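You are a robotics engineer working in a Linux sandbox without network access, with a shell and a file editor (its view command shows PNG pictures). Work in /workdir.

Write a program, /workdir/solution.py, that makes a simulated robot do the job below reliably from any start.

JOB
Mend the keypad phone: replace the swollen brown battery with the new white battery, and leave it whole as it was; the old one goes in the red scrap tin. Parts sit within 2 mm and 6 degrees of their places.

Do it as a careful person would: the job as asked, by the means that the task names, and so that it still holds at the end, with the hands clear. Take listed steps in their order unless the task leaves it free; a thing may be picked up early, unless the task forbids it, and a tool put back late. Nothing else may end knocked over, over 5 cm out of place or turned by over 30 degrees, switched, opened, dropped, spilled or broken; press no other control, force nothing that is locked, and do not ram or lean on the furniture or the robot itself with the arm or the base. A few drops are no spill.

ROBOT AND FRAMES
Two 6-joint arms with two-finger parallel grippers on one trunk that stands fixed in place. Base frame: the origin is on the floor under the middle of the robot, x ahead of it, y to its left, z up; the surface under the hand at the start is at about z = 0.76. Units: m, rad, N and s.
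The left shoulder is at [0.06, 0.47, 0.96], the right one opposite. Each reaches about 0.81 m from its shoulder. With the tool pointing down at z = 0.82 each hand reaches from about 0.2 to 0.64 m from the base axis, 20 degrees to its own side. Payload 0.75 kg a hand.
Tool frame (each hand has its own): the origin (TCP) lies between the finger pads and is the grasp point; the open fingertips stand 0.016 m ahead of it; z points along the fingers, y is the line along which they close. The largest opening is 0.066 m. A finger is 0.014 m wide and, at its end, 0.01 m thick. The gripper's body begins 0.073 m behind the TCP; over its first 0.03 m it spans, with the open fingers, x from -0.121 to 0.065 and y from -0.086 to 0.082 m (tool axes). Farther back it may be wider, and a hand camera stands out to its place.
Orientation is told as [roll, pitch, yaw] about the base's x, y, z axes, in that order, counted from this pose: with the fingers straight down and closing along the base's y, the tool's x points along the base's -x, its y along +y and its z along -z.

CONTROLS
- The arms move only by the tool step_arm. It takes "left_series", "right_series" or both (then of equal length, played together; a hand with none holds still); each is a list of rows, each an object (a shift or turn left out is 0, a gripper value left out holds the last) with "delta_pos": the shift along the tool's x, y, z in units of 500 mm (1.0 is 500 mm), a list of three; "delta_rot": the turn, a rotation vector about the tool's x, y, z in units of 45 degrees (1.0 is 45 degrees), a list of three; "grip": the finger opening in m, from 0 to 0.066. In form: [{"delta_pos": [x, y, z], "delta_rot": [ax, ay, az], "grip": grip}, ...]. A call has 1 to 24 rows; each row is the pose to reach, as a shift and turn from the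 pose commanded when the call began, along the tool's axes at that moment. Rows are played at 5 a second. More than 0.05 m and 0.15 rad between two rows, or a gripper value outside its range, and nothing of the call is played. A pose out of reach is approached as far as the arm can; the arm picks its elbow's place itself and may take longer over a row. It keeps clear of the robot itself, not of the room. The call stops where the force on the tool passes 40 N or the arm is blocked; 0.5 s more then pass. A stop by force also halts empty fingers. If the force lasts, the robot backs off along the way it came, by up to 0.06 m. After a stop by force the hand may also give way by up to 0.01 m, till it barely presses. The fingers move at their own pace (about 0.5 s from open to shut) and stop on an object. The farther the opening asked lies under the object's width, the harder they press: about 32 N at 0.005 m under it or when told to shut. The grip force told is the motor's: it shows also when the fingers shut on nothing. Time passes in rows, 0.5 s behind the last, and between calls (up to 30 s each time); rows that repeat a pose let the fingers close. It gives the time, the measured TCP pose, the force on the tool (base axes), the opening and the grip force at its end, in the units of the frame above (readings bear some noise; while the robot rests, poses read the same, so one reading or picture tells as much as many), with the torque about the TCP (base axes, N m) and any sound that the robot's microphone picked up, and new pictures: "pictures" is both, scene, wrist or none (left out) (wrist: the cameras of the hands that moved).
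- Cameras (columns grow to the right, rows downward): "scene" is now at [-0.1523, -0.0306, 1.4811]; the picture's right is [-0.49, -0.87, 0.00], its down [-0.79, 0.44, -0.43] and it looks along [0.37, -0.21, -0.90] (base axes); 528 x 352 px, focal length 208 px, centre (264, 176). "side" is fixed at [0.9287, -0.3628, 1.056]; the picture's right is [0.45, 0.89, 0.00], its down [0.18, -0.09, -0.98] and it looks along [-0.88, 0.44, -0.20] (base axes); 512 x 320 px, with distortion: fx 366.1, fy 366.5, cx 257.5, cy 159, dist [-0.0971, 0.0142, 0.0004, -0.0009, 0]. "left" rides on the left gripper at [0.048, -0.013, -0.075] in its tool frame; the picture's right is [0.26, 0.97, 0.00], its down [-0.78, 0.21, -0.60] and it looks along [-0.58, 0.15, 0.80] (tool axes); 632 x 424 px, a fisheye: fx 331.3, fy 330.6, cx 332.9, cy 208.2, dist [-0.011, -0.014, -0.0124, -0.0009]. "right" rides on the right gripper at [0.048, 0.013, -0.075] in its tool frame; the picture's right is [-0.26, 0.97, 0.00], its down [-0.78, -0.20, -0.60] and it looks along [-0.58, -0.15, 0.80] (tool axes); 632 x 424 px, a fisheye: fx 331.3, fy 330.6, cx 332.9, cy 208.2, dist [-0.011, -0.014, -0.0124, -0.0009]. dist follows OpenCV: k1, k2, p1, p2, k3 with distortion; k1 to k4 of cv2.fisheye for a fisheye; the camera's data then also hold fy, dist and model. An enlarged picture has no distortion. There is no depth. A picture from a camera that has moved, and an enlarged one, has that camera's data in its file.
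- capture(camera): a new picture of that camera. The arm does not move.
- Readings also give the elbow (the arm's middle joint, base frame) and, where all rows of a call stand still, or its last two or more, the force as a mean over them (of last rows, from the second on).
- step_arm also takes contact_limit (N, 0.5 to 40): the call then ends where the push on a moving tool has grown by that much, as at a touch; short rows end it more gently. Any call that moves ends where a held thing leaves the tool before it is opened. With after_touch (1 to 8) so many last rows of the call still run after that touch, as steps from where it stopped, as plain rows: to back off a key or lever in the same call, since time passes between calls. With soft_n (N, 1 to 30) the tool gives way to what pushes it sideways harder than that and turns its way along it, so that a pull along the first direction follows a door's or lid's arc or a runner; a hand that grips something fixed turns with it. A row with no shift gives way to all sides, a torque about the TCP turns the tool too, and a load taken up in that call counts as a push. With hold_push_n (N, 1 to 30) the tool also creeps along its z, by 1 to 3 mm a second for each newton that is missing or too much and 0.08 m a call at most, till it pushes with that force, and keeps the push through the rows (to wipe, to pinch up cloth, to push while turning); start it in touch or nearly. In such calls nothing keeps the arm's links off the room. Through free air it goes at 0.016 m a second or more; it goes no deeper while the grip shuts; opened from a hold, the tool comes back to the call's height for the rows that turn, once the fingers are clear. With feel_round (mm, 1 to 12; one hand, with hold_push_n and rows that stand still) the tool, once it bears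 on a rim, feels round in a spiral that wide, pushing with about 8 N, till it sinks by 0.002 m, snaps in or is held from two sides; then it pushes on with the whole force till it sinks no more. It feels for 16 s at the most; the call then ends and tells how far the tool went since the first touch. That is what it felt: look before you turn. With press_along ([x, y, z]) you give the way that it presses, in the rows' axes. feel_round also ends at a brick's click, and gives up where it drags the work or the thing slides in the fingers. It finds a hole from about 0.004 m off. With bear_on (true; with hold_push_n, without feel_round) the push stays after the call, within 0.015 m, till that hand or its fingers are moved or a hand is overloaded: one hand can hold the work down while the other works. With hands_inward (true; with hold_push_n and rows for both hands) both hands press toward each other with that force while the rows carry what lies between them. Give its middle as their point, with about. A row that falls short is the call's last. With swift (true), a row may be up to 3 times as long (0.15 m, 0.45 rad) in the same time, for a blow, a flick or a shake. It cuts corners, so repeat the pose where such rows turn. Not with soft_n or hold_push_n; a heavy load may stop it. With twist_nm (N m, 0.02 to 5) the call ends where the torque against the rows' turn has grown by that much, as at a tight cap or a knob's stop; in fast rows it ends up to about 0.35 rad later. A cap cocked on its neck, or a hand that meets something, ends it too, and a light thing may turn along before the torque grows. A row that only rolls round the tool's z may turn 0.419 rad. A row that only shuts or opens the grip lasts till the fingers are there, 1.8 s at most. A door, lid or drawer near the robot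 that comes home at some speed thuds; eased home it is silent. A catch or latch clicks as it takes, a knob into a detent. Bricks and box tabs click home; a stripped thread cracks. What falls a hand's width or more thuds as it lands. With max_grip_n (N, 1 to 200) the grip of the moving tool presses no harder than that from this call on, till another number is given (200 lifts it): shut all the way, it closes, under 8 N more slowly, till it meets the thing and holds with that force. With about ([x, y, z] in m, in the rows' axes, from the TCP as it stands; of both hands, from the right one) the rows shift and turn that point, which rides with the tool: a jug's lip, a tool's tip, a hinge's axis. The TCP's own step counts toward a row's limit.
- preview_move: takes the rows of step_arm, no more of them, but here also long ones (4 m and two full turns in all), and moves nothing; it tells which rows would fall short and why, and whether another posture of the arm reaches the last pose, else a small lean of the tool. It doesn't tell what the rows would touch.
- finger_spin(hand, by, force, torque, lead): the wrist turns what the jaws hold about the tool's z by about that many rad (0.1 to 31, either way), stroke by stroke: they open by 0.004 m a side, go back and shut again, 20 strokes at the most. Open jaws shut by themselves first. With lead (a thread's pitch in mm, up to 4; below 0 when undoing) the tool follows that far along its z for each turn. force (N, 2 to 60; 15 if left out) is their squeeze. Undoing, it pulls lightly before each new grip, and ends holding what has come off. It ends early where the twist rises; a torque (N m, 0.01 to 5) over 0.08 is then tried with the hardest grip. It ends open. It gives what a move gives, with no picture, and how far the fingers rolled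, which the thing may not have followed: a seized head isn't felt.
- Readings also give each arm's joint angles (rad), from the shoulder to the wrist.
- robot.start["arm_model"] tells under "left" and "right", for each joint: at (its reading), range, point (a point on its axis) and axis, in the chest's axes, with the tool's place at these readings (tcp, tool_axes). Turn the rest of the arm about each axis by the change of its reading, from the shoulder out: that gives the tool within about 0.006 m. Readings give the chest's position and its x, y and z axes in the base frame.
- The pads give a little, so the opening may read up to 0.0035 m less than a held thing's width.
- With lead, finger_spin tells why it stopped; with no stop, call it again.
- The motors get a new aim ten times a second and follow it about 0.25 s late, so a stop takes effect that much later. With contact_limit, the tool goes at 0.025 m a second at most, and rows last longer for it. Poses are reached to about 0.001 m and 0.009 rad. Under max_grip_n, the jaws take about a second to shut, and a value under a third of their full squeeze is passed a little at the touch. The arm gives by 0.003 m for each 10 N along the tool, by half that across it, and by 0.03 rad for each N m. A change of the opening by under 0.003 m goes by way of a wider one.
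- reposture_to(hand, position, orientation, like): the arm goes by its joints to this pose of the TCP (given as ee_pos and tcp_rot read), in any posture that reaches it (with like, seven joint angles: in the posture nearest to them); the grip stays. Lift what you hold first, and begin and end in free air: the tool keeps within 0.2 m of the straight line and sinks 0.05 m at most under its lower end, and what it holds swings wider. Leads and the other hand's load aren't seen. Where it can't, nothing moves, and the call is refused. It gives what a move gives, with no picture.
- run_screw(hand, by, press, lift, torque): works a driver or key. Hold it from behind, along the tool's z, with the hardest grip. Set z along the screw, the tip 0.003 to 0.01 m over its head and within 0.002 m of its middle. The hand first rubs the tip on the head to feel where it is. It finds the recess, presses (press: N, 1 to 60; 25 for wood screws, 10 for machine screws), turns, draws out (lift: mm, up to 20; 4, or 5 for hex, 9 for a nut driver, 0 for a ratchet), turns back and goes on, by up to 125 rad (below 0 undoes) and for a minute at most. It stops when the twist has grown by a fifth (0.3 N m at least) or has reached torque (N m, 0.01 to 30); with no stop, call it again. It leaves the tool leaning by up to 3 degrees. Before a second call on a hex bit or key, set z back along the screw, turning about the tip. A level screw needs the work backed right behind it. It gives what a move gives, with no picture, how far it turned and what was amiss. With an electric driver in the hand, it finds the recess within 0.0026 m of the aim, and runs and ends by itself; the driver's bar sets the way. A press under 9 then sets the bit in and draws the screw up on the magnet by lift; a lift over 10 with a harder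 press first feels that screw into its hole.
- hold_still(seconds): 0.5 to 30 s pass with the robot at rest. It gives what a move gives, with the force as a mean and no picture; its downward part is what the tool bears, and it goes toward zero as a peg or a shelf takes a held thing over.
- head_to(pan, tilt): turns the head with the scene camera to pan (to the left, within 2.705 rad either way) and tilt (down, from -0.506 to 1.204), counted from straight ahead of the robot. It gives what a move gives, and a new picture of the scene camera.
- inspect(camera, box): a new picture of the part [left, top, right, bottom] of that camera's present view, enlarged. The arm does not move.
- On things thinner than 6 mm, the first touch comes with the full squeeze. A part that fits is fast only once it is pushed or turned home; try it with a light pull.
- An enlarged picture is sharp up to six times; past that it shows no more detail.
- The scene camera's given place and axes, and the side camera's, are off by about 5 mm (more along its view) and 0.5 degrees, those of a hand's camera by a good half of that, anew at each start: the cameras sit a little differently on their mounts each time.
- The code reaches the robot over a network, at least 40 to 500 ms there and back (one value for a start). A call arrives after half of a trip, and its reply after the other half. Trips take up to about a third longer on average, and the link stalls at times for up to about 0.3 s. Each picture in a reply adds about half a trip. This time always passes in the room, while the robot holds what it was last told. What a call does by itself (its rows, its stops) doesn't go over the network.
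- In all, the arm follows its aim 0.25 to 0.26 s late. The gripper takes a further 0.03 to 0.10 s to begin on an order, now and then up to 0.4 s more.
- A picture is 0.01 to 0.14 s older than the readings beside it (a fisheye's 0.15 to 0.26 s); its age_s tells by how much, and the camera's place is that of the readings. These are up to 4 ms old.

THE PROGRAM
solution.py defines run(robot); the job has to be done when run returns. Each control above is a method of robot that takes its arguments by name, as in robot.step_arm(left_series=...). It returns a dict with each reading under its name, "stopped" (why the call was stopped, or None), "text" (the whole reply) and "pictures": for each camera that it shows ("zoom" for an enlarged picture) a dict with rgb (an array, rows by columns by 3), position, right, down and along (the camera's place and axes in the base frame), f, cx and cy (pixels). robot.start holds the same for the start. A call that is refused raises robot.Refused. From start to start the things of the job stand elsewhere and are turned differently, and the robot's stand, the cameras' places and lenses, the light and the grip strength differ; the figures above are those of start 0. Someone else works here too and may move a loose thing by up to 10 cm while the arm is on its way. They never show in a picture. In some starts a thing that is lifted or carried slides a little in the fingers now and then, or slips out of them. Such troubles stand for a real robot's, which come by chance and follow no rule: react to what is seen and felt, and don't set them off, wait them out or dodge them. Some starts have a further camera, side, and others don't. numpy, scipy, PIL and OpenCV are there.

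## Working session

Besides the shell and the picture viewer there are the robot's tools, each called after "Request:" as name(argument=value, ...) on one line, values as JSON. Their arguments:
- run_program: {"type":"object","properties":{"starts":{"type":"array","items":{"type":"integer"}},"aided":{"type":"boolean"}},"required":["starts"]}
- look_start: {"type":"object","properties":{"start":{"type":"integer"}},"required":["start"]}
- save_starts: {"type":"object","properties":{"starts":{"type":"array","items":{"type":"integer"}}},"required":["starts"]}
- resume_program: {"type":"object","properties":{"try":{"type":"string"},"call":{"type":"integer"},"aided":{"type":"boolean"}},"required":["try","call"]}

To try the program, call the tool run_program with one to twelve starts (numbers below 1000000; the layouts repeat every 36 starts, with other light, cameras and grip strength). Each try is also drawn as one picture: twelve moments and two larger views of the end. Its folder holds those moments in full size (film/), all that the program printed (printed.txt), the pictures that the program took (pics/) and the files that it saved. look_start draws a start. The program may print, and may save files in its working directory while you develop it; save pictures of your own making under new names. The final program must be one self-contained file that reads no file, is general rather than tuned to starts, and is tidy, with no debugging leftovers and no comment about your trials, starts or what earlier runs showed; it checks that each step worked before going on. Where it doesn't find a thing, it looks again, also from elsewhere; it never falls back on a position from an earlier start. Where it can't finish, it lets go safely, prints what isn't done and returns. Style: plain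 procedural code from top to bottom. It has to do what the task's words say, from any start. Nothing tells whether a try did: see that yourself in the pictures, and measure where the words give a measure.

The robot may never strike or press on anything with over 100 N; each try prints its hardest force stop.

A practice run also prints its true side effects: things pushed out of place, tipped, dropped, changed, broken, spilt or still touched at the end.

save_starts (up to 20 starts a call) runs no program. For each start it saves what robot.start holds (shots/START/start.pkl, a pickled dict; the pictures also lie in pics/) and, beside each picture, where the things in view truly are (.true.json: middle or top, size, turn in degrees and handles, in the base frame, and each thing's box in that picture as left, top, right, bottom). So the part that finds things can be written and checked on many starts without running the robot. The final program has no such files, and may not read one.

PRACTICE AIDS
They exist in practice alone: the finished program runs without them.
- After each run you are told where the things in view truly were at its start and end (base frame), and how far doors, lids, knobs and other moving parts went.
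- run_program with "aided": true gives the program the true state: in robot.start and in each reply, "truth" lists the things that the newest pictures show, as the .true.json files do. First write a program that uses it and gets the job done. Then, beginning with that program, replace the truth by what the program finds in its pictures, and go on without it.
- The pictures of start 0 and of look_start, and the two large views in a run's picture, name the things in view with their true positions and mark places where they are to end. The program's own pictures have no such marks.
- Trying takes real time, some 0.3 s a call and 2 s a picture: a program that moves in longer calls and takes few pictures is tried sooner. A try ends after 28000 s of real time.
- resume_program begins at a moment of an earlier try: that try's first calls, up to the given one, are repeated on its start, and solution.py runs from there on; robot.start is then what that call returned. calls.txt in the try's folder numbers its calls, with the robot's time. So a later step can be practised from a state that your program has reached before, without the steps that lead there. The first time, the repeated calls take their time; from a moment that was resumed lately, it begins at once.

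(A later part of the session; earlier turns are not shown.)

View /workdir/runs/059_start337/film.png

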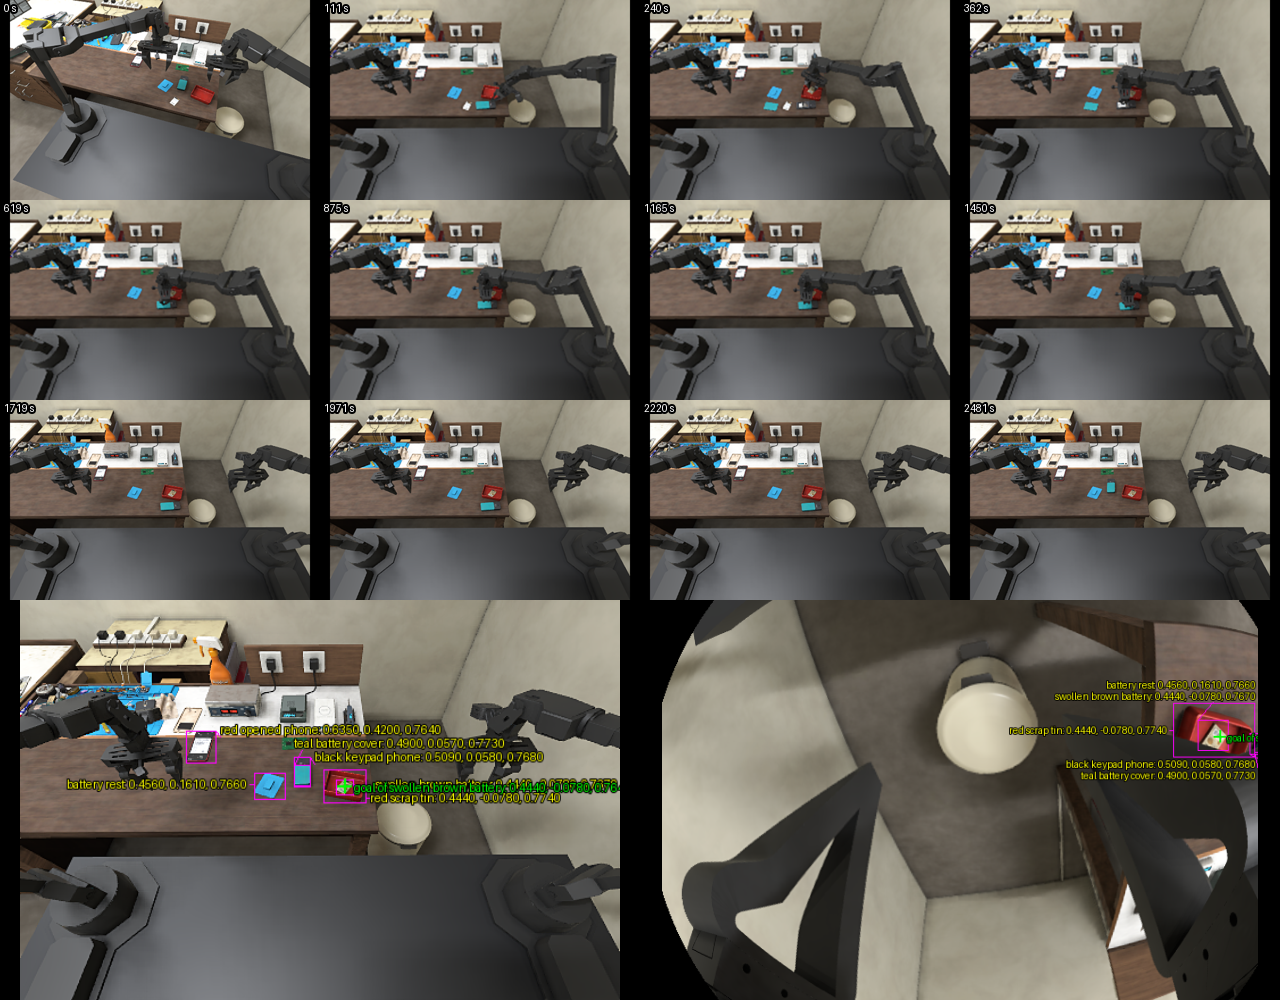

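```bash
cd /workdir; ls runs/059_start337 runs/059_start337/pics | head -30; ls runs/059_start337/pics | wc -l; cat a_do.py
```

```text
runs/059_start337:
calls.txt
film
film.png
pics
printed.txt
solution.py

runs/059_start337/pics:
000_left.json
000_left.png
000_right.json
000_right.png
000_scene.json
000_scene.png
000_side.json
000_side.png
003_zoom.json
003_zoom.png
007_zoom.json
007_zoom.png
008_scene.json
008_scene.png
009_zoom.json
009_zoom.png
012_zoom.json
012_zoom.png
014_zoom.json
014_zoom.png
017_zoom.json
790


# ---------------------------------------------------------------- handling things

def tool_for(hand, T, place, height=0):
    """The tool's pose that puts the load, or the empty tool, at this height over a place given in the frame T."""
    return T @ raised(place, height) @ inv(hand['held'])


def come_over(robot, hand, thing, T, hold, place=np.eye(4), grip=WIDE):
    """Brings the empty hand over a place on a thing, and gives the thing's pose as that hand sees it."""
    hand['hold'] = hold
    move(robot, hand, raised(T @ place @ hold, HOVER), 0.035, grip)
    find_camera(robot, hand)
    found = look(robot, hand, thing, T, rough=True)
    hand['offset'] = frame(np.clip(found[:3, 3] - T[:3, 3], [-0.02, -0.02, -0.008], [0.02, 0.02, 0.008]))
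    return found


def close_in(robot, hand, thing, T, place, stages, grip=None):
    """Lowers the hand toward a place on a thing, and looks again after each stage: a height, or several in a row."""
    for heights in stages:
        goals = np.array([tool_for(hand, T, place, height) for height in np.atleast_1d(heights)])
        if leeway(hand, joints_for(hand, goals)).min() < 0:
            raise Setback(f"the {thing['name']} is too far off for the {hand['name']} arm")
        move(robot, hand, goals, 0.006, grip, learn=True)
        if not near(hand['pose'], goals[-1], 0.013):
            raise Setback(f"the {hand['name']} hand is held up over the {thing['name']}")
        T = look(robot, hand, thing, T)
        log('   close', hand['name'], heights, gap(tool_for(hand, T, place, np.atleast_1d(heights)[-1]) @ frame(TIP), hand['pose'] @ frame(TIP)) * [1000, 1000, 1000, 57, 57, 57])  #D
    return T


def take(robot, hand, thing, spot, base, T, place=np.eye(4)):
    """Grips a thing that has this place on a base at T, or is that base. Gives up where the fingers are blocked."""
    hold, short = hand['hold'], 0
    for stages in [[0.028, 0.014, 0]] + [[(0.016, 0)]] * 5:
        T = close_in(robot, hand, base, T, place @ hold, stages, span(thing, hold) + SLACK)
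        miss = gap(T @ place @ hold @ frame(TIP), hand['pose'] @ frame(TIP))
        short = short + miss[2] if miss[2] > 0.0011 else 0
        if (abs(miss[2]) < 0.0011 and np.hypot(*miss[:2]) < 0.0025) or short > 0.0075:
            break
    if abs(miss[2]) > min(0.0045, thing['depth'] - 0.0018):
        raise Setback(f"the fingers do not get down to the {thing['name']}")
    set_grip(robot, hand, span(thing, hold) - 0.012, max_grip_n=thing['squeeze'])
    if not has_hold(hand, thing):
        raise Setback(f"the fingers missed the {thing['name']}")
    hand.update(load=thing, held=inv(hold), spot=spot)
    return T


def check_load(robot, hand):
    """Looks at what was lifted, and makes sure that the phone has not come along with its cover."""
    if hand['load'] is not COVER:
        peer(robot, hand)
        return
    pic = peer(robot, hand, apply(hand['pose'] @ hand['held'], corners(WHOLE)))
    if track(pic, head_edges, hand['pose'] @ hand['held'], (0.002, 0.02))[1] > 0.8:
        hand['spot'] = None
        raise Setback('the phone hangs on its cover')


def lift(robot, hand):
    move(robot, hand, raised(hand['pose'], 0.02), 0.003)
    check_load(robot, hand)


def pick_up(robot, hand, thing, T, hold, spot):
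    found = come_over(robot, hand, thing, T, hold)
    turned = frame(T[:3, 3], found[:3, :3])
    if abs(swing(T, found)) > 0.4 or (not near(T, found, 1, 0.15) and hold_strain(hand, thing, turned, hold) > UNFIT):
        raise Setback(f"the {thing['name']} lies otherwise than it seemed")
    if thing['loose']:
        MISSED.append(thing)
    take(robot, hand, thing, spot, thing, found)
    MISSED.clear()
    lift(robot, hand)


def height_over_table(hand, tool):
    """How high the load's lowest corner is with the tool at this pose."""
    return apply(tool @ hand['held'], corners(hand['load']))[:, 2].min() - TABLE - hand['offset'][2, 3]


def carry(robot, hand, goal):
    """Takes the load over its goal, low but clear of the phone and the tin."""
    ends = hand['pose'], goal @ hand['hold']
    way = apply(inv(hand['offset'] @ PLACES['tin']), np.linspace(*((end @ hand['held'])[:3, 3] for end in ends), 30))
    to_tin = np.linalg.norm(np.maximum(np.abs(way[:, :2]) - TIN['box'][1:3], 0), axis=1).min()
    height = 0.042 if to_tin < np.linalg.norm(corners(hand['load']), axis=1).max() + 0.012 else 0.028
    move(robot, hand, [raised(end, height - height_over_table(hand, end)) for end in ends], 0.02)


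def release(robot, hand):
    thing = hand['load']
    PLACES[thing['name']] = hand['pose'] @ hand['held']
    hand.update(load=None, held=np.eye(4))
    set_grip(robot, hand, span(thing, hand['hold']) + SLACK)


def lower(robot, hand):
    """Lowers the load till the soft arm is held up by what bears it, eases off and lets go."""
    landed = raised(hand['pose'], -height_over_table(hand, hand['pose']))
    try:
        for depth in (0.008, 0.014, 0.02):
            move(robot, hand, raised(landed, -depth), 0.004)
            log('   lag', depth, 1000 * (hand['pose'][2, 3] - landed[2, 3] + depth), LOG[-1][2][hand['name'] + '_contact_force'])  #D
            if hand['pose'][2, 3] - landed[2, 3] + depth > 0.006:
                break
        move(robot, hand, hand['pose'])
    finally:
        release(robot, hand)


def lay_down(robot, hand):
    """Lays the load on its spot or, if the way there has failed before, where it is."""
    spot, hand['spot'] = hand['spot'], None
    if spot is not None:
        carry(robot, hand, hand['offset'] @ spot)
    lower(robot, hand)


def clear_hands(robot):
    """Lays down what a hand still holds, and parks both, an empty one first."""
    for hand in sorted(HANDS.values(), key=lambda hand: hand['load'] is not None):
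        if hand['load'] and has_hold(hand, hand['load']):
            lay_down(robot, hand)
        elif hand['load']:
            release(robot, hand)
        park(robot, hand)


def put_aside(robot, view, thing, T, goal):
    """Lays a thing on a free spot from which it can be taken to its goal."""
    clear_hands(robot)
    hand, hold, spot, _ = plan_carry(view, thing, T, goal[None], direct=False)
    pick_up(robot, hand, thing, T, hold, spot)
    lay_down(robot, hand)


def touch(robot, hand, thing, T):
    """Sets the shut fingertips on the middle of a thing. Gives its pose, and the tool's in its frame."""
    tips = touching([0, 0, 0], hand['hold'][:3, :3] @ DOWN)
    set_grip(robot, hand, 0)
    T = close_in(robot, hand, thing, T, tips, [(0.04, 0.026), 0.013])
    move(robot, hand, T @ tips, 0.004)
    return T, tips


def drag(robot, view, thing):
    """Slides a part that the fingers cannot get round to where they have more room."""
    T = find_part(robot, view, thing)
    hand, hold, goal = plan_drag(view, thing, T)
    log('   plan drag', hand['name'], hd(hold), mm(T), mm(goal))  #D
    found, tips = touch(robot, hand, thing, come_over(robot, hand, thing, T, hold))
    press(robot, hand, found @ tips, 8)
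    press(robot, hand, hand['offset'] @ goal @ tips, 8, rows=16)
    PLACES[thing['name']] = goal


def seat(robot, hand, form, phone, place):
    """Lines the load up just over its place on the phone, sets it in and lets go. Each push allows for past drift."""
    carry(robot, hand, phone @ place)
    peer(robot, hand)
    pushes, drift = 0, np.zeros(3)
    for k in range(14):
        phone = close_in(robot, hand, form, phone, place, [(CLEAR + 0.014, CLEAR)])
        miss = gap(phone @ raised(place, CLEAR), hand['pose'] @ hand['held'])
        if np.hypot(*miss[:2]) < 0.0012 + 0.0002 * k and abs(miss[2]) < 0.002 and pushes < 6:
            allowance = np.clip(0.5 * drift, -0.003, 0.003)
            move(robot, hand, frame(-allowance) @ tool_for(hand, phone, place, -0.0015), 0.0025)
            phone = look(robot, hand, form, phone)
            log('   seated', mm(inv(phone @ place) @ hand['pose'] @ hand['held']))  #D
            if 'snap' in HEARD[-1] or near(hand['pose'] @ hand['held'], phone @ place, 0.0025, 0.05):
                release(robot, hand)
                return
            pushes, drift = pushes + 1, drift + gap(phone @ place, hand['pose'] @ hand['held'])[:3]
    raise Setback(f"the {hand['load']['name']} does not go into its place")


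def install(robot, view, thing, T, form, phone, place):
    """Takes a loose part to its place on the phone or, if it cannot go there at once, to a spot from which it can."""
    hand, hold, spot, goal = plan_carry(view, thing, T, (phone @ place)[None], direct=not lies_on(phone, thing, T))
    if goal is None:
        pick_up(robot, hand, thing, T, hold, spot)
        lay_down(robot, hand)
    else:
        # The part will hide some of the phone, so the empty hand sights it first.
        phone = come_over(robot, hand, form, phone, hold, place)
        pick_up(robot, hand, thing, T, hold, spot)
        seat(robot, hand, form, phone, place)


def sight(robot, thing, phone):
    """Brings the best placed hand over the phone. Gives it, and a thing's pose there as it is seen or else expected."""
    hand, hold = best_way(NEW, phone)
    try:
        return hand, come_over(robot, hand, thing, phone, hold)
    except Setback:
        return hand, phone


def is_closed(robot, hand, phone, slack):
    return sits(robot, hand, phone, head_edges, cover_edges, np.eye(4), slack)


# ---------------------------------------------------------------- the job
# A step is called with a fresh view of the bench. It does the next piece of work, or tells that none is left.

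def pull_cover(robot, view, T, worker, hold, holder, lean):
    """One hand holds the phone down by its head while the other pulls the cover off."""
    spot = plan_stop(view, COVER, T, [(0, worker, hold)], T[None])[3]
    log('   worker', worker['name'], hd(hold), 'holder', mm(lean @ frame(R=DOWN))[3:], 'spot', spot is not None and mm(spot)[[0, 1, 5]])  #D
    pinned = come_over(robot, holder, WHOLE, T, lean)
    pinned = close_in(robot, holder, WHOLE, pinned, lean, [0.028, 0.013], grip=0)
    move(robot, worker, raised(T @ hold, HOVER) @ frame([0, 0, -0.06]), 0.035)
    found = come_over(robot, worker, WHOLE, T, hold, grip=span(COVER, hold) + SLACK)
    found = take(robot, worker, COVER, spot, WHOLE, found)
    PLACES.setdefault('home', T)
    pinned = look(robot, holder, WHOLE, pinned)
    move(robot, holder, pinned @ lean, 0.003)
    press(robot, holder, pinned @ lean, 20, rows=6)
    move(robot, worker, found @ frame([0, 0, 0.012]) @ hold, 0.0015)
    move(robot, worker, found @ frame([-0.012, 0, 0.022]) @ hold, 0.004)
    press(robot, holder, pinned @ lean, 0)
    park(robot, holder)
    check_load(robot, worker)
    lay_down(robot, worker)


def unlatch(robot, view, phone):
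    """Pulls the cover off or, if that is much easier elsewhere, first moves the phone there."""
    cost, *plan = plan_opening(phone[None], 0)
    shifted, *shift = plan_shift(view, phone) if cost > 0.9 else (UNFIT,)
    log('   plan opening', cost, 'shift', shifted, *[mm(s)[[0, 1, 5]] for s in shift[2:]])  #D
    if shifted + 0.3 < cost:
        hand, hold, spot = shift
        pick_up(robot, hand, WHOLE, phone, hold, spot)
        PLACES.setdefault('home', phone)
        lay_down(robot, hand)
    elif plan:
        pull_cover(robot, view, *plan)
    else:
        raise Setback('the phone is out of reach')


def open_phone(robot, view):
    form, phone = find(robot, view, [WHOLE, WITH_OLD], 0.55)
    if form is WITH_OLD or 'cover' in PLACES or any(hand['failed'] for hand in HANDS.values()):
        PLACES.setdefault('cover', phone)
        cover = find_part(robot, view, COVER)
        if form is WITH_OLD and not lies_on(phone, COVER, cover):
            return True
        if form is WITH_OLD or not is_closed(robot, *sight(robot, COVER, phone), 0.002):
            put_aside(robot, view, COVER, cover, phone)
            return False
        clear_hands(robot)
    unlatch(robot, view, phone)
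    return False


def take_to_tin(robot, view, battery, T):
    """Takes the old battery to the tin or, if it cannot go there at once, to a spot from which it can."""
    tin = PLACES['tin']
    goals = np.vstack([tin @ level(YAWS, [x, 0, -0.0185]) for x in (-0.012, 0, 0.012)])
    hand, hold, spot, goal = plan_carry(view, battery, T, goals)
    if battery['loose'] or battery['name'] in PLACES:
        pick_up(robot, hand, battery, T, hold, spot)
    else:
        # Not yet touched, it is in its bay, and the phone's edges tell its place best.
        phone = come_over(robot, hand, WITH_OLD, T @ inv(BAY), hold, BAY)
        PLACES[battery['name']] = phone @ BAY
        take(robot, hand, battery, spot, WITH_OLD, phone, BAY)
        lift(robot, hand)
    if goal is None:
        lay_down(robot, hand)
    else:
        carry(robot, hand, hand['offset'] @ goal)
        found = look(robot, hand, TIN, hand['offset'] @ tin, rough=True)
        close_in(robot, hand, TIN, found, inv(tin) @ goal, [0.025])
        lower(robot, hand)


def scrap_loose_battery(robot, view):
    if is_scrapped(view):
        return True
    take_to_tin(robot, view, OLD, find_part(robot, view, OLD))
    return False


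def scrap_old_battery(robot, view):
    form, phone = find(robot, view, [WITH_OLD, EMPTY], 0.65)
    if form is EMPTY:
        return scrap_loose_battery(robot, view)
    take_to_tin(robot, view, *find_in_bay(OLD, phone))
    return False


def fit_new_battery(robot, view):
    form, phone = find(robot, view, [EMPTY, WITH_NEW], 0.72)
    battery, in_bay = find_in_bay(NEW, phone)
    if form is WITH_NEW:
        hand, found = sight(robot, dict(WITH_NEW, edges=open_edges), phone)
        if sits(robot, hand, found, open_edges, face_edges, BAY, 0.0016):
            return True
        clear_hands(robot)
    T = find_part(robot, view, NEW)
    if form is WITH_NEW and near(T, in_bay, 0.02):
        put_aside(robot, view, battery, in_bay, phone @ BAY)
    else:
        install(robot, view, NEW, T, EMPTY, phone, BAY)
    return False


def press_cover(robot, hand, phone):
    """Presses the cover home. Tells whether it is flush, and has snapped in or had the hardest press."""
    for force in (10, 17, 24):
        phone, tips = touch(robot, hand, WHOLE, phone)
        press(robot, hand, phone @ tips, force)
        log('   press', force, tip_in(hand, phone), LOG[-1][2][hand['name'] + '_contact_force'])  #D
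        move(robot, hand, raised(phone @ tips, 0.025), 0.005)
        sounds = ' '.join(HEARD)
        if is_closed(robot, hand, phone, 0.0015) and (sounds.rfind('snap') > sounds.rfind('pop') or force > 20):
            return True
    return False


def put_phone_back(robot, view, phone):
    home = PLACES.get('home', phone)
    if near(phone, home, 0.025, 0.25):
        return True
    clear_hands(robot)
    hand, hold, spot, goal = plan_carry(view, WHOLE, phone, home[None])
    pick_up(robot, hand, WHOLE, phone, hold, spot if goal is None else goal)
    lay_down(robot, hand)
    return False


def close_phone(robot, view):
    form, phone = find(robot, view, [WITH_NEW, WHOLE], 0.55)
    cover = find_part(robot, view, COVER)
    if form is WITH_NEW:
        install(robot, view, COVER, cover, WITH_NEW, phone, frame([-0.0009, 0, 0]))  # just short of the head
        return False
    hand, found = sight(robot, COVER, phone)
    if is_closed(robot, hand, found, 0.003):
        return press_cover(robot, hand, found) and put_phone_back(robot, view, phone)
    clear_hands(robot)
    put_aside(robot, view, COVER, find_part(robot, view, COVER), phone)
    return False


STEPS = [(open_phone, 'taking the cover off'),
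         (scrap_old_battery, 'putting the old battery in the tin'),
         (fit_new_battery, 'fitting the new battery'),
         (close_phone, 'leaving the phone closed and in its place'),
         (scrap_loose_battery, 'making sure that the old battery is still in the tin')]


def carry_out(robot, step):
    """Works at a step till it is seen to be done, and tells whether it is."""
    for hand in HANDS.values():
        hand['failed'] = []
    MISSED.clear()
    SOUGHT.clear()
    for _ in range(24):
        log(step.__name__, 'call', len(LOG) - 1)  #D
        try:
            clear_hands(robot)
            view = survey(robot)
            if len(MISSED) > 1:
                drag(robot, view, MISSED.pop())
            elif step(robot, view):
                return True
        except (Setback, robot.Refused) as setback:
            log('SETBACK', setback)  #D
            print(f'Setback: {setback}')
            for hand in HANDS.values():
                hand['bias'] = np.zeros(6)
                if not hand['parked']:
                    hand['failed'].append(hand['hold'])
    return False


def run(robot):
    set_up(robot)
    left = list(STEPS)
    while left and carry_out(robot, left[0][0]):
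        left.pop(0)
    for _ in range(4):
        try:
            clear_hands(robot)
            break
        except (Setback, robot.Refused) as setback:
            print(f'Setback: {setback}')
    print('Not done: ' + ', '.join(words for _, words in left) if left else 'The phone is mended.')
```

```bash
cd /workdir; sed -n 1,3p runs/059_start337/calls.txt | cut -c1-300; grep -n -i -E "snap|pop|click|sound" runs/059_start337/calls.txt | cut -c1-220 | head -40; sed -n 150,290p runs/059_start337/calls.txt | cut -c1-150
```

```text
1 3.0 s step_arm
2 4.0 s reposture_to
3 4.3 s inspect
150 410.6 s inspect
151 412.6 s step_arm
152 415.4 s step_arm
153 415.7 s inspect
154 420.1 s step_arm
155 420.4 s inspect
156 423.4 s step_arm
157 423.7 s inspect
158 426.9 s step_arm
159 427.1 s inspect
160 430.1 s step_arm
161 430.4 s inspect
162 432.4 s step_arm
163 434.6 s step_arm
164 440.6 s step_arm
165 441.6 s reposture_to
166 442.9 s head_to
167 443.4 s inspect
168 460.8 s step_arm
169 461.0 s inspect
170 463.3 s inspect
171 466.8 s step_arm
172 467.0 s inspect
173 471.1 s step_arm
174 473.5 s step_arm
175 473.8 s inspect
176 476.0 s step_arm
177 476.3 s inspect
178 478.7 s step_arm
179 480.3 s step_arm
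180 483.1 s step_arm
181 484.9 s step_arm
182 485.3 s inspect
183 489.4 s step_arm
184 491.8 s step_arm
185 492.1 s inspect
186 494.3 s step_arm
187 494.6 s inspect
188 497.0 s step_arm
189 498.6 s step_arm
190 501.2 s step_arm
191 503.1 s step_arm
192 503.3 s inspect
193 507.7 s step_arm
194 510.2 s step_arm
195 510.5 s inspect
196 512.7 s step_arm
197 513.0 s inspect
198 515.2 s step_arm
199 516.8 s step_arm
200 519.7 s step_arm
201 521.5 s step_arm
202 521.8 s inspect
203 523.6 s step_arm
204 528.6 s step_arm
205 529.6 s reposture_to
206 529.9 s inspect
207 536.9 s step_arm
208 537.2 s inspect
209 540.5 s step_arm
210 540.7 s inspect
211 543.0 s step_arm
212 543.3 s inspect
213 545.9 s step_arm
214 548.3 s step_arm
215 553.9 s step_arm
216 554.9 s step_arm
217 555.9 s reposture_to
218 557.2 s head_to
219 557.6 s inspect
220 577.2 s step_arm
221 577.5 s inspect
222 579.4 s inspect
223 582.5 s step_arm
224 582.8 s inspect
225 587.1 s step_arm
226 589.5 s step_arm
227 589.8 s inspect
228 592.0 s step_arm
229 592.3 s inspect
230 594.8 s step_arm
231 596.3 s step_arm
232 598.9 s step_arm
233 600.7 s step_arm
234 601.0 s inspect
235 605.1 s step_arm
236 607.5 s step_arm
237 607.7 s inspect
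238 610.0 s step_arm
239 610.2 s inspect
240 612.7 s step_arm
241 614.3 s step_arm
242 616.9 s step_arm
243 618.7 s step_arm
244 619.0 s inspect
245 623.2 s step_arm
246 625.6 s step_arm
247 625.9 s inspect
248 627.9 s step_arm
249 628.2 s inspect
250 630.6 s step_arm
251 632.2 s step_arm
252 634.9 s step_arm
253 636.6 s step_arm
254 636.9 s inspect
255 638.8 s step_arm
256 643.8 s step_arm
257 644.8 s reposture_to
258 645.1 s inspect
259 652.3 s head_to
260 652.7 s inspect
261 671.3 s step_arm
262 671.6 s inspect
263 673.7 s inspect
264 677.0 s step_arm
265 677.2 s inspect
266 681.3 s step_arm
267 683.7 s step_arm
268 684.0 s inspect
269 686.2 s step_arm
270 686.5 s inspect
271 689.0 s step_arm
272 690.6 s step_arm
273 693.2 s step_arm
274 695.0 s step_arm
275 695.3 s inspect
276 699.3 s step_arm
277 701.7 s step_arm
278 702.0 s inspect
279 704.0 s step_arm
280 704.3 s inspect
281 706.7 s step_arm
282 708.3 s step_arm
283 710.9 s step_arm
284 712.8 s step_arm
285 713.1 s inspect
286 717.3 s step_arm
287 719.7 s step_arm
288 720.0 s inspect
289 722.2 s step_arm
290 722.5 s inspect
```

```bash
cd /workdir; cat a_arm.py a_things.py
```

```text
"""Mends the keypad phone: takes its cover off, swaps the battery and puts the cover back.

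The scene camera finds things roughly, by matching drawings of them. The arms are soft and misread their own pose,
so a hand comes to a thing in stages, and after each its camera finds the thing anew by its edges.
Each piece of work starts from a fresh look at the bench. That checks the last one, and makes up for slips and for
things that have been moved. Poses are 4 x 4 matrices in the base frame; units are m, rad and N.
"""
import cv2
import numpy as np

TABLE = 0.76
WIDE = 0.066    # the fingers' widest opening
SLACK = 0.01    # how much wider than a thing they are as they come down around it
HOVER = 0.045   # the height from which a hand takes its first look at a thing
CLEAR = 0.0115  # the height over its place at which a part is just clear of the phone
UNFIT = 100     # the cost of a plan that will not do
YAWS = np.arange(16) * np.pi / 8

HANDS = {}   # each hand's state
PLACES = {}  # where a hand saw or left each thing last, the tin's place and the phone's home
HEARD = []   # the sounds of each move
MISSED = []  # a loose part, once for each try at gripping it that has failed
SOUGHT = []  # the name and the supposed pose of each thing that a hand has sought in vain

# The tool's axes with the fingers straight down; where the fingertips touch, and where the hand's camera sees them.
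DOWN = np.diag([-1.0, 1.0, -1.0])
TIP = np.array([0, 0, 0.016])
TIP_IN_VIEW = np.array([0.0035, 0, 0.016])

# The arm's turning joints and the link behind each; how stiff each is, how far it lags by friction,
# the least turn that takes up that lag, and its sag for each m of the tool's lever.
TURNING = [0, 1, 3, 4, 5, 6]
LINKS = np.array([[0, 0, 0], [0.0596, 0, 0.3], [0, 0, 0.3], [0, 0, 0], [0, 0, 0], [0, 0, 0.1997]])
STIFFNESS = np.array([160.0, 200.0, 300.0, 100.0, 100.0, 16.0])
DEAD_BAND = np.array([0.003, 0.02, 0.0065, 0.0035, 0.0036, 0.004])
LEAST_TURN = np.array([0.0015, 0.002, 0.003, 0.004, 0.004, 0.006])
SAG = np.array([0, 0.047, 0, 0.06, 0.04, 0])


class Setback(Exception):
    """A piece of work has gone wrong, and has to begin anew."""


# ---------------------------------------------------------------- poses

def turn(v):
    return cv2.Rodrigues(np.asarray(v, float))[0]


def turn_of(R):
    v = np.array([R[2, 1] - R[1, 2], R[0, 2] - R[2, 0], R[1, 0] - R[0, 1]]) / 2
    s, c = np.linalg.norm(v), (np.trace(R) - 1) / 2
    return v * np.arctan2(s, c) / s if s > 1e-7 else cv2.Rodrigues(R)[0].ravel()


def frame(p=(0, 0, 0), R=np.eye(3)):
    T = np.eye(4)
    T[:3, :3], T[:3, 3] = R, p
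    return T


def level(yaw, p=(0, 0, 0)):
    """A level pose, or one for each of many yaws."""
    T, c, s = np.zeros(np.shape(yaw) + (4, 4)) + np.eye(4), np.cos(yaw), np.sin(yaw)
    T[..., 0, 0], T[..., 0, 1], T[..., 1, 0], T[..., 1, 1], T[..., :3, 3] = c, -s, s, c, p
    return T


def heading(T):
    return np.arctan2(T[..., 1, 0], T[..., 0, 0])


def swing(A, B):
    """The shortest turn about the upright from one pose to another."""
    return (heading(B) - heading(A) + np.pi) % (2 * np.pi) - np.pi


def turned_like(T, other):
    """T, turned half round if it points away from the other pose."""
    return T @ level(np.pi) if abs(swing(other, T)) > np.pi / 2 else T


def raised(T, height):
    return frame([0, 0, height]) @ T


def inv(T):
    return frame(-T[:3, :3].T @ T[:3, 3], T[:3, :3].T)


def apply(T, P):
    return (T[..., :3, :3] @ np.swapaxes(P, -1, -2) + T[..., :3, 3:]).swapaxes(-1, -2)


def gap(A, B):
    """The shift and the turn from one pose to another."""
    return np.r_[B[:3, 3] - A[:3, 3], turn_of(B[:3, :3] @ A[:3, :3].T)]


def near(A, B, distance, angle=np.inf):
    e = gap(A, B)
    return np.linalg.norm(e[:3]) < distance and np.linalg.norm(e[3:]) < angle


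def between(A, B, u):
    e = gap(A, B) * u
    return frame(A[:3, 3] + e[:3], turn(e[3:]) @ A[:3, :3])


def camera_pose(pic):
    u, _, v = np.linalg.svd(np.array([pic['right'], pic['down'], pic['along']]).T)
    return frame(pic['position'], u @ v)


# ---------------------------------------------------------------- the arms

def forward(hand, q):
    """The tool's pose at these joint angles, with each joint's axis and place."""
    R, p, axes, points = np.eye(3), hand['shoulder'], [], []
    for axis, angle, link in zip(hand['axes'], q, LINKS):
        axes.append(R @ axis)
        points.append(p)
        R = R @ turn(axis * angle)
        p = p + R @ link
    return frame(p, R), np.array(axes), np.array(points)


def joints_for(hand, T):
    """The joint angles for a pose, or for each of many."""
    upper, fore, kink = np.linalg.norm(LINKS[1]), LINKS[2, 2], np.arctan2(LINKS[1, 0], LINKS[1, 2])
    x, y, z = np.moveaxis(T[..., :3, 3] - T[..., :3, :3] @ LINKS[5] - hand['shoulder'], -1, 0)
    bend = np.arccos(np.clip((x * x + y * y + z * z - upper ** 2 - fore ** 2) / (2 * upper * fore), -1, 0.98))
    way = np.arctan2(y, x)
    dip = np.arctan2(np.hypot(x, y), z) - np.arctan2(fore * np.sin(bend), upper + fore * np.cos(bend))
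    a, b, c, d = np.cos(way), np.sin(way), np.cos(dip + bend), np.sin(dip + bend)
    wrist = np.moveaxis([[c * a, c * b, -d], [-b, a, 0 * a], [d * a, d * b, c]], (0, 1), (-2, -1)) @ T[..., :3, :3]
    s = -hand['side']
    return np.stack([s * way, dip - kink, bend + kink, s * np.arctan2(wrist[..., 1, 2], wrist[..., 0, 2]),
                     np.arccos(np.clip(wrist[..., 2, 2], -1, 1)),
                     s * np.arctan2(wrist[..., 2, 1], -wrist[..., 2, 0])], -1)


def leeway(hand, q):
    """How far the joints are from their limits, and the elbow from being stretched."""
    return np.minimum(np.minimum(q - hand['limits'][:, 0], hand['limits'][:, 1] - q).min(-1), q[..., 2] - 0.42)


def aim_for(hand, q, ahead=0):
    """The pose to command so that the soft joints come to these angles under the arm's own weight."""
    T, axes, points = forward(hand, q)
    return forward(hand, q + hand['bias'] + SAG * np.cross(axes, T[:3, 3] - points)[:, 2] + ahead)[0]


def note(reply):
    for name, hand in HANDS.items():
        hand['q'] = np.array(reply[name + '_joint angles'])[TURNING]
        hand['pose'] = forward(hand, hand['q'])[0]
        hand['opening'] = reply[name + '_opening']
    HEARD.append(str(reply.get('heard') or ''))
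    return reply


def set_up(robot):
    for record in (PLACES, HEARD, MISSED, SOUGHT):
        record.clear()
    for name, side in (('left', 1), ('right', -1)):
        roll, bend = [0, 0, -side], [0, 1, 0]
        HANDS[name] = dict(
            name=name, side=side, parked=False,
            shoulder=np.add(robot.start['chest position'], [0.06, 0.47 * side, 0]),
            axes=np.array([roll, bend, bend, roll, bend, roll], float),
            limits=np.array(robot.start['arm_model'][name]['range'])[TURNING],
            bias=np.zeros(6),  # what is added to the joints' aims, learnt from their misses
            sighted=0.5,       # how well its camera has seen its fingertips
            offset=np.eye(4),  # from the scene camera's view of the bench to its own camera's
            hold=np.eye(4),    # the tool's planned pose in the frame of the thing at hand
            failed=[],         # the holds that have failed in this step
            load=None,         # the thing in its fingers
            held=np.eye(4),    # that thing's pose in the tool's frame
            spot=None)         # where that thing can be laid down
    note(robot.start)
    for name, hand in HANDS.items():
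        hand['aim'] = hand['pose']
        hand['eye'] = inv(hand['pose']) @ camera_pose(robot.start['pictures'][name])


def play(robot, hand, aims, grip=None, **options):
    """Sends the poses as rows, with more between them where they lie far apart."""
    path, hand['parked'] = [hand['aim']], False
    for T in aims:
        start = path[-1]
        e = gap(start, T)
        n = int(max(np.linalg.norm(e[:3]) / 0.045, np.linalg.norm(e[3:]) / 0.14)) + 1
        path += [between(start, T, (k + 1) / n) for k in range(n)]
    for first in range(1, len(path), 24):
        rows = []
        for T in path[first:first + 24]:
            d = inv(hand['aim']) @ T
            rows.append({'delta_pos': (d[:3, 3] / 0.5).tolist(),
                         'delta_rot': (turn_of(d[:3, :3]) / (np.pi / 4)).tolist()})
            if grip is not None:
                rows[-1]['grip'] = float(grip)
        reply = note(robot.step_arm(**{hand['name'] + '_series': rows}, **options))
        hand['aim'] = T
        if reply['stopped'] or 'as far as' in reply['text']:
            hand['aim'] = hand['pose']
            raise Setback(f"the {hand['name']} arm stopped short: {reply['stopped'] or 'out of reach'}")


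def move(robot, hand, goals, step=0.025, grip=None, learn=False):
    """Moves straight to a goal or through several. Each joint is aimed ahead by its lag, and eased at the end."""
    aims, start, q = [], hand['pose'], hand['q']
    for goal in np.reshape(goals, (-1, 4, 4)):
        first, last = q, joints_for(hand, goal)
        n = int(max(np.linalg.norm(gap(start, goal)[:3]) / step, np.abs(last - first).max() / min(0.12, step * 8))) + 1
        way = np.array([between(start, goal, u) for u in np.linspace(0, 1, n + 1)])
        if not hand['load'] or np.abs(np.diff(joints_for(hand, way), axis=0)).max() > 0.6:
            way[:, :3, :3] = [forward(hand, angles)[0][:3, :3] for angles in np.linspace(first, last, n + 1)]
        for T in way[1:]:
            q, before = joints_for(hand, T), q
            aims.append(aim_for(hand, q, DEAD_BAND * np.clip((q - before) * n / LEAST_TURN, -1, 1)))
        aims.append(aims[-1])
        start = goal
    play(robot, hand, aims + [aims[-1], aim_for(hand, q)], grip)
    MOVES.append((hand['name'], len(LOG) - 1, learn, first, q, hand['q'], hand['bias']))  #D
    if learn:
        hand['bias'] = hand['bias'] + 0.65 * (np.abs(q - first) > LEAST_TURN) * np.clip(q - hand['q'], -0.02, 0.02)


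def set_grip(robot, hand, opening, **options):
    play(robot, hand, [hand['aim']] * 3, opening, **options)


def press(robot, hand, pose, force, rows=4):
    """Leans the aim so far under the pose that the fingertips press down with this force."""
    q = joints_for(hand, pose)
    _, axes, points = forward(hand, q)
    give = -force * np.cross(axes, apply(pose, TIP[None]) - points)[:, 2] / STIFFNESS
    aim = aim_for(hand, q, give + np.clip(give, -DEAD_BAND, DEAD_BAND))
    play(robot, hand, [between(hand['aim'], aim, (k + 1) / rows) for k in range(rows)])


# ---------------------------------------------------------------- the things
# A thing's frame lies in the middle of its top, x along its length: the phone's at its cover, toward its head,
# a battery's toward its contacts. Drawings are in mm. A colour is brightness, green over red and green over blue.

# How the colour steps at an edge, the colours of patches as against the bare table, and the table's own.
BRIGHT, GREENER, GREYER = np.array([1.0, 0, 0]), np.array([0, 0.5, 0]), np.array([0, 1.5, -1.0])
TEAL, GREY, PALE, RED = (0.45, 0.57, -0.08), (-0.13, 0.09, -0.06), (0.05, 0.1, -0.08), (0.07, -0.42, 0)
WHITE, BEIGE, BLACK, GOLD = (0.9, 0.11, -0.07), (0.65, 0.08, 0.03), (-0.25, 0.1, -0.07), (0.6, 0, 0.12)
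WOOD = (0, -0.11, 0.08)
DULL, REDDISH, TEALISH, BLUISH, GREENISH = range(5)


def lines(ends, kind, step=1.5):
    """Points along straight edges, each with its direction and the colour step from its right to its left."""
    rows = []
    for a, b in np.array(ends, float):
        length = np.linalg.norm(b - a)
        n = int(length / step) + 1
        rows += [[*(a + (b - a) * (k + 0.5) / n) / 1000, *(b - a) / length, *kind] for k in range(n)]
    return np.array(rows)


def oblong(x0, x1, y0, y1, z):
    c = [(x0, y0, z), (x1, y0, z), (x1, y1, z), (x0, y1, z)]
    return [(c[k], c[(k + 1) % 4]) for k in range(4)]


def outline(x0, x1, width, radius, top, bottom, bevel, kind, eye):
    """The silhouette of a rounded slab as the eye sees it."""
    E = []
    for k, (a, b) in enumerate(oblong(x0 + radius, x1 - radius, radius - width / 2, width / 2 - radius, top)):
        angles = (k - 1 + np.linspace(0, 1, 5 if radius > 2 else 2)) * np.pi / 2
        arc = [np.add(b, radius * np.array([np.cos(t), np.sin(t), 0])) for t in angles]
        E += [lines([(arc[0] + np.subtract(a, b), arc[0])], kind, 2), lines(list(zip(arc, arc[1:])), kind, 3)]
    E = np.vstack(E)
    out = np.cross(E[:, 3:6], [0, 0, 1])
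    ray = eye - E[:, :3]
    facing = (ray * out).sum(1)
    slope = np.arctan2(np.abs(facing), ray[:, 2])
    E[:, :3] -= out * (bevel / 1000 * (1 - np.cos(slope)))[:, None]
    inset = bevel * (1 - np.sin(slope))
    E[:, 2] = np.where(facing > 0, bottom + inset, top - inset) / 1000
    return E


def cover_edges(eye):
    return outline(-39.35, 39.35, 50, 5.8, 0, -8.8, 0.7, GREENER, eye)


def tin_edges(eye):
    return outline(-60, 60, 90, 8, 0, -28, 1, -GREENER, eye)


def battery_edges(eye):
    """A battery's rim, its black band and its contacts."""
    top = lines(oblong(-26.3, 26.3, -16.7, 16.7, -0.1), BRIGHT, 2)
    ray = eye - top[:, :3]
    over_side = (np.cross(top[:, 3:6], [0, 0, 1]) * ray).sum(1) > 0.2 * ray[:, 2]
    rim = np.vstack([outline(-26.6, 26.6, 34, 0.8, 0, -5, 0.2, BRIGHT, eye), top[over_side]])
    E = [rim[(rim[:, 0] < 0.019) | (rim[:, 2] < -0.002)], lines([((18.8, -16, 0), (18.8, 16, 0))], BRIGHT)]
    for y in (-4, -8, -12):
        a, _, b, c = oblong(21.8, 25.6, y - 1.35, y + 1.35, 0)
        E.append(lines([a, b, c], BRIGHT, 1))
    return np.vstack(E)


def face_edges(eye):
    """Those of a battery's edges that show when it lies in the bay."""
    E = battery_edges(eye)
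    return E[E[:, 2] > -0.002]


def head_edges(eye):
    """The rim of the phone's head, and its speaker's slots."""
    rim = outline(-39.3, 76.55, 50, 7.6, 0, -14.3, 2.1, GREYER, eye)
    slots = [lines(oblong(44.85, 51.9, y - 0.65, y + 0.65, 0), BRIGHT, 2.5) for y in range(-9, 10, 3)]
    return np.vstack([rim[rim[:, 0] > 0.046]] + slots)


def whole_edges(eye):
    cover, seam = cover_edges(eye), lines([((39.1, -17, -0.3), (39.1, 17, -0.3))], GREENER, 2)
    return np.vstack([cover[cover[:, 0] < 0.035], seam, head_edges(eye)])


def open_edges(eye):
    """The open phone's head, body, contacts and the walls of its bay."""
    body = outline(-39.3, 76.55, 50, 7.6, -6.9, -14.3, 1.7, GREYER, eye)
    contacts = [lines(oblong(26.5, 29.4, y - 1.15, y + 1.15, -4.15)[:3], BRIGHT) for y in (-4, -8, -12)]
    walls = [((-29.3, -17, -4.1), (-29.3, 17, -4.1)), ((26.4, 17, -4.1), (26.4, -1, -4.1))]
    for a, b in ((-27.5, -16.4), (12.5, 25)):
        walls += [((a, 18.35, -4.1), (b, 18.35, -4.1)), ((b, -18.35, -4.1), (a, -18.35, -4.1))]
    return np.vstack([head_edges(eye), body[body[:, 0] < 0.034], *contacts, lines(walls, BRIGHT)])


def empty_edges(eye):
    labels = oblong(-23.45, -3.4, -14, 14, -8) + oblong(4.45, 20.5, -13, 13, -8)
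    return np.vstack([open_edges(eye), lines(labels, BRIGHT, 2.3)])


def loaded_edges(eye):
    return np.vstack([open_edges(eye), face_edges(eye - BAY[:3, 3]) + np.r_[BAY[:3, 3], [0] * 6]])


def battery_looks(colour, x=0, top=0, bottom=5):
    """Like all looks, patches in the order of painting: their bounds in x, y and depth, and their colour."""
    return [(x - 26.5, x + 26.5, -17, 17, top, bottom, colour),
            (x + 19, x + 26, -16.6, 16.6, top, top, BLACK),
            (x + 22, x + 26.5, -13, -3, top, top, GOLD),
            (x - 21, x - 14.4, -10.3, 10.3, top, top, (0.55, 0.1, -0.07))]


BODY = [(-39.3, 76.7, -25, 25, 7, 16, GREY), (-37, -29, -19, 19, 4, 4, PALE),
        (26, 35, -22, 22, 4, 4, PALE), (26, 29.4, -13, -3, 4, 4, GOLD)]
HEAD = [(39.3, 76.7, -25, 25, 0, 7, GREY), (44.4, 51.4, -9.6, 9.6, 0, 0, (0.25, 0.1, -0.07))]
LABELS = [(-23.5, -3.4, -14, 14, 8, 8, WHITE), (4.5, 20.5, -13, 13, 8, 8, (0.6, 0.08, -0.04))]

# A thing's box holds its least and most x, half its width and its height. It is gripped at one of its grips (the
# first by choice), so deep and so hard; a loose one also elsewhere. Its mark is a place along it, a tint, and the
# least of that tint that shows there. The weight evens out the scores of the phone's forms.
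COVER = dict(name='cover', box=(-0.0393, 0.0393, 0.025, 0.0085), grips=[0], depth=0.0065, squeeze=20, loose=True,
             edges=cover_edges, looks=[(-39.3, 39.3, -25, 25, 0, 8, TEAL)], hues=[TEALISH])
NEW = dict(name='new battery', box=(-0.0265, 0.0265, 0.017, 0.0053), grips=[0], depth=0.0043, squeeze=15, loose=True,
           edges=battery_edges, looks=battery_looks(WHITE), hues=[DULL], mark=(0.002, [0, 0, -1], 0.008))
OLD = dict(NEW, name='old battery', looks=battery_looks(BEIGE), mark=(0.002, [0, 0, 1], -0.008))
TIN = dict(name='tin', box=(-0.06, 0.06, 0.045, 0.028), loose=False,
           edges=tin_edges, looks=[(-60, 60, -45, 45, 0, 18, RED)], hues=[REDDISH])
EMPTY = dict(name='phone', box=(-0.0393, 0.0767, 0.025, 0.016), grips=[0.048, 0.015], depth=0.012, squeeze=30,
             loose=False, edges=empty_edges, looks=BODY + LABELS + HEAD, hues=[DULL], mark=(0.06, [0, 1, 0], 0.045),
             weight=1.06)
WITH_OLD = dict(EMPTY, edges=loaded_edges, looks=BODY + battery_looks(BEIGE, -1.2, 3, 3) + HEAD, weight=1)
WITH_NEW = dict(WITH_OLD, looks=BODY + battery_looks(WHITE, -1.2, 3, 3) + HEAD)
WHOLE = dict(EMPTY, edges=whole_edges, looks=BODY + HEAD + COVER['looks'], hues=[DULL, TEALISH], weight=0.78)

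BAY = frame([-0.0012, 0, -0.0032])  # the battery's place in the phone
ON_HEAD = np.array([0.055, 0, 0])   # where the phone can be held down
BENCH = frame([0.42, 0, TABLE])     # the middle of what both hands reach


def corners(thing, margin=0):
    x0, x1, y, depth = thing['box']
    return np.array([[a, b, c] for a in (x0 - margin, x1 + margin) for b in (-y - margin, y + margin)
                     for c in (0, -depth)])


def footprint(thing):
    x0, x1, y, _ = thing['box']
    return np.array([[a, b, 0] for a in np.linspace(x0, x1, 7) for b in np.linspace(-y, y, 4)])


def on_table(thing, T):
    """The pose of a thing that lies flat on the table under T."""
    return level(heading(T), [*T[:2, 3], TABLE + thing['box'][3]])


def lies_on(phone, thing, T):
    """Whether a thing at T reaches over the phone."""
    x0, x1, y, _ = WHOLE['box']
    P = apply(inv(phone) @ T, footprint(thing))
    return np.any((P[:, 0] > x0) & (P[:, 0] < x1) & (np.abs(P[:, 1]) < y))
```

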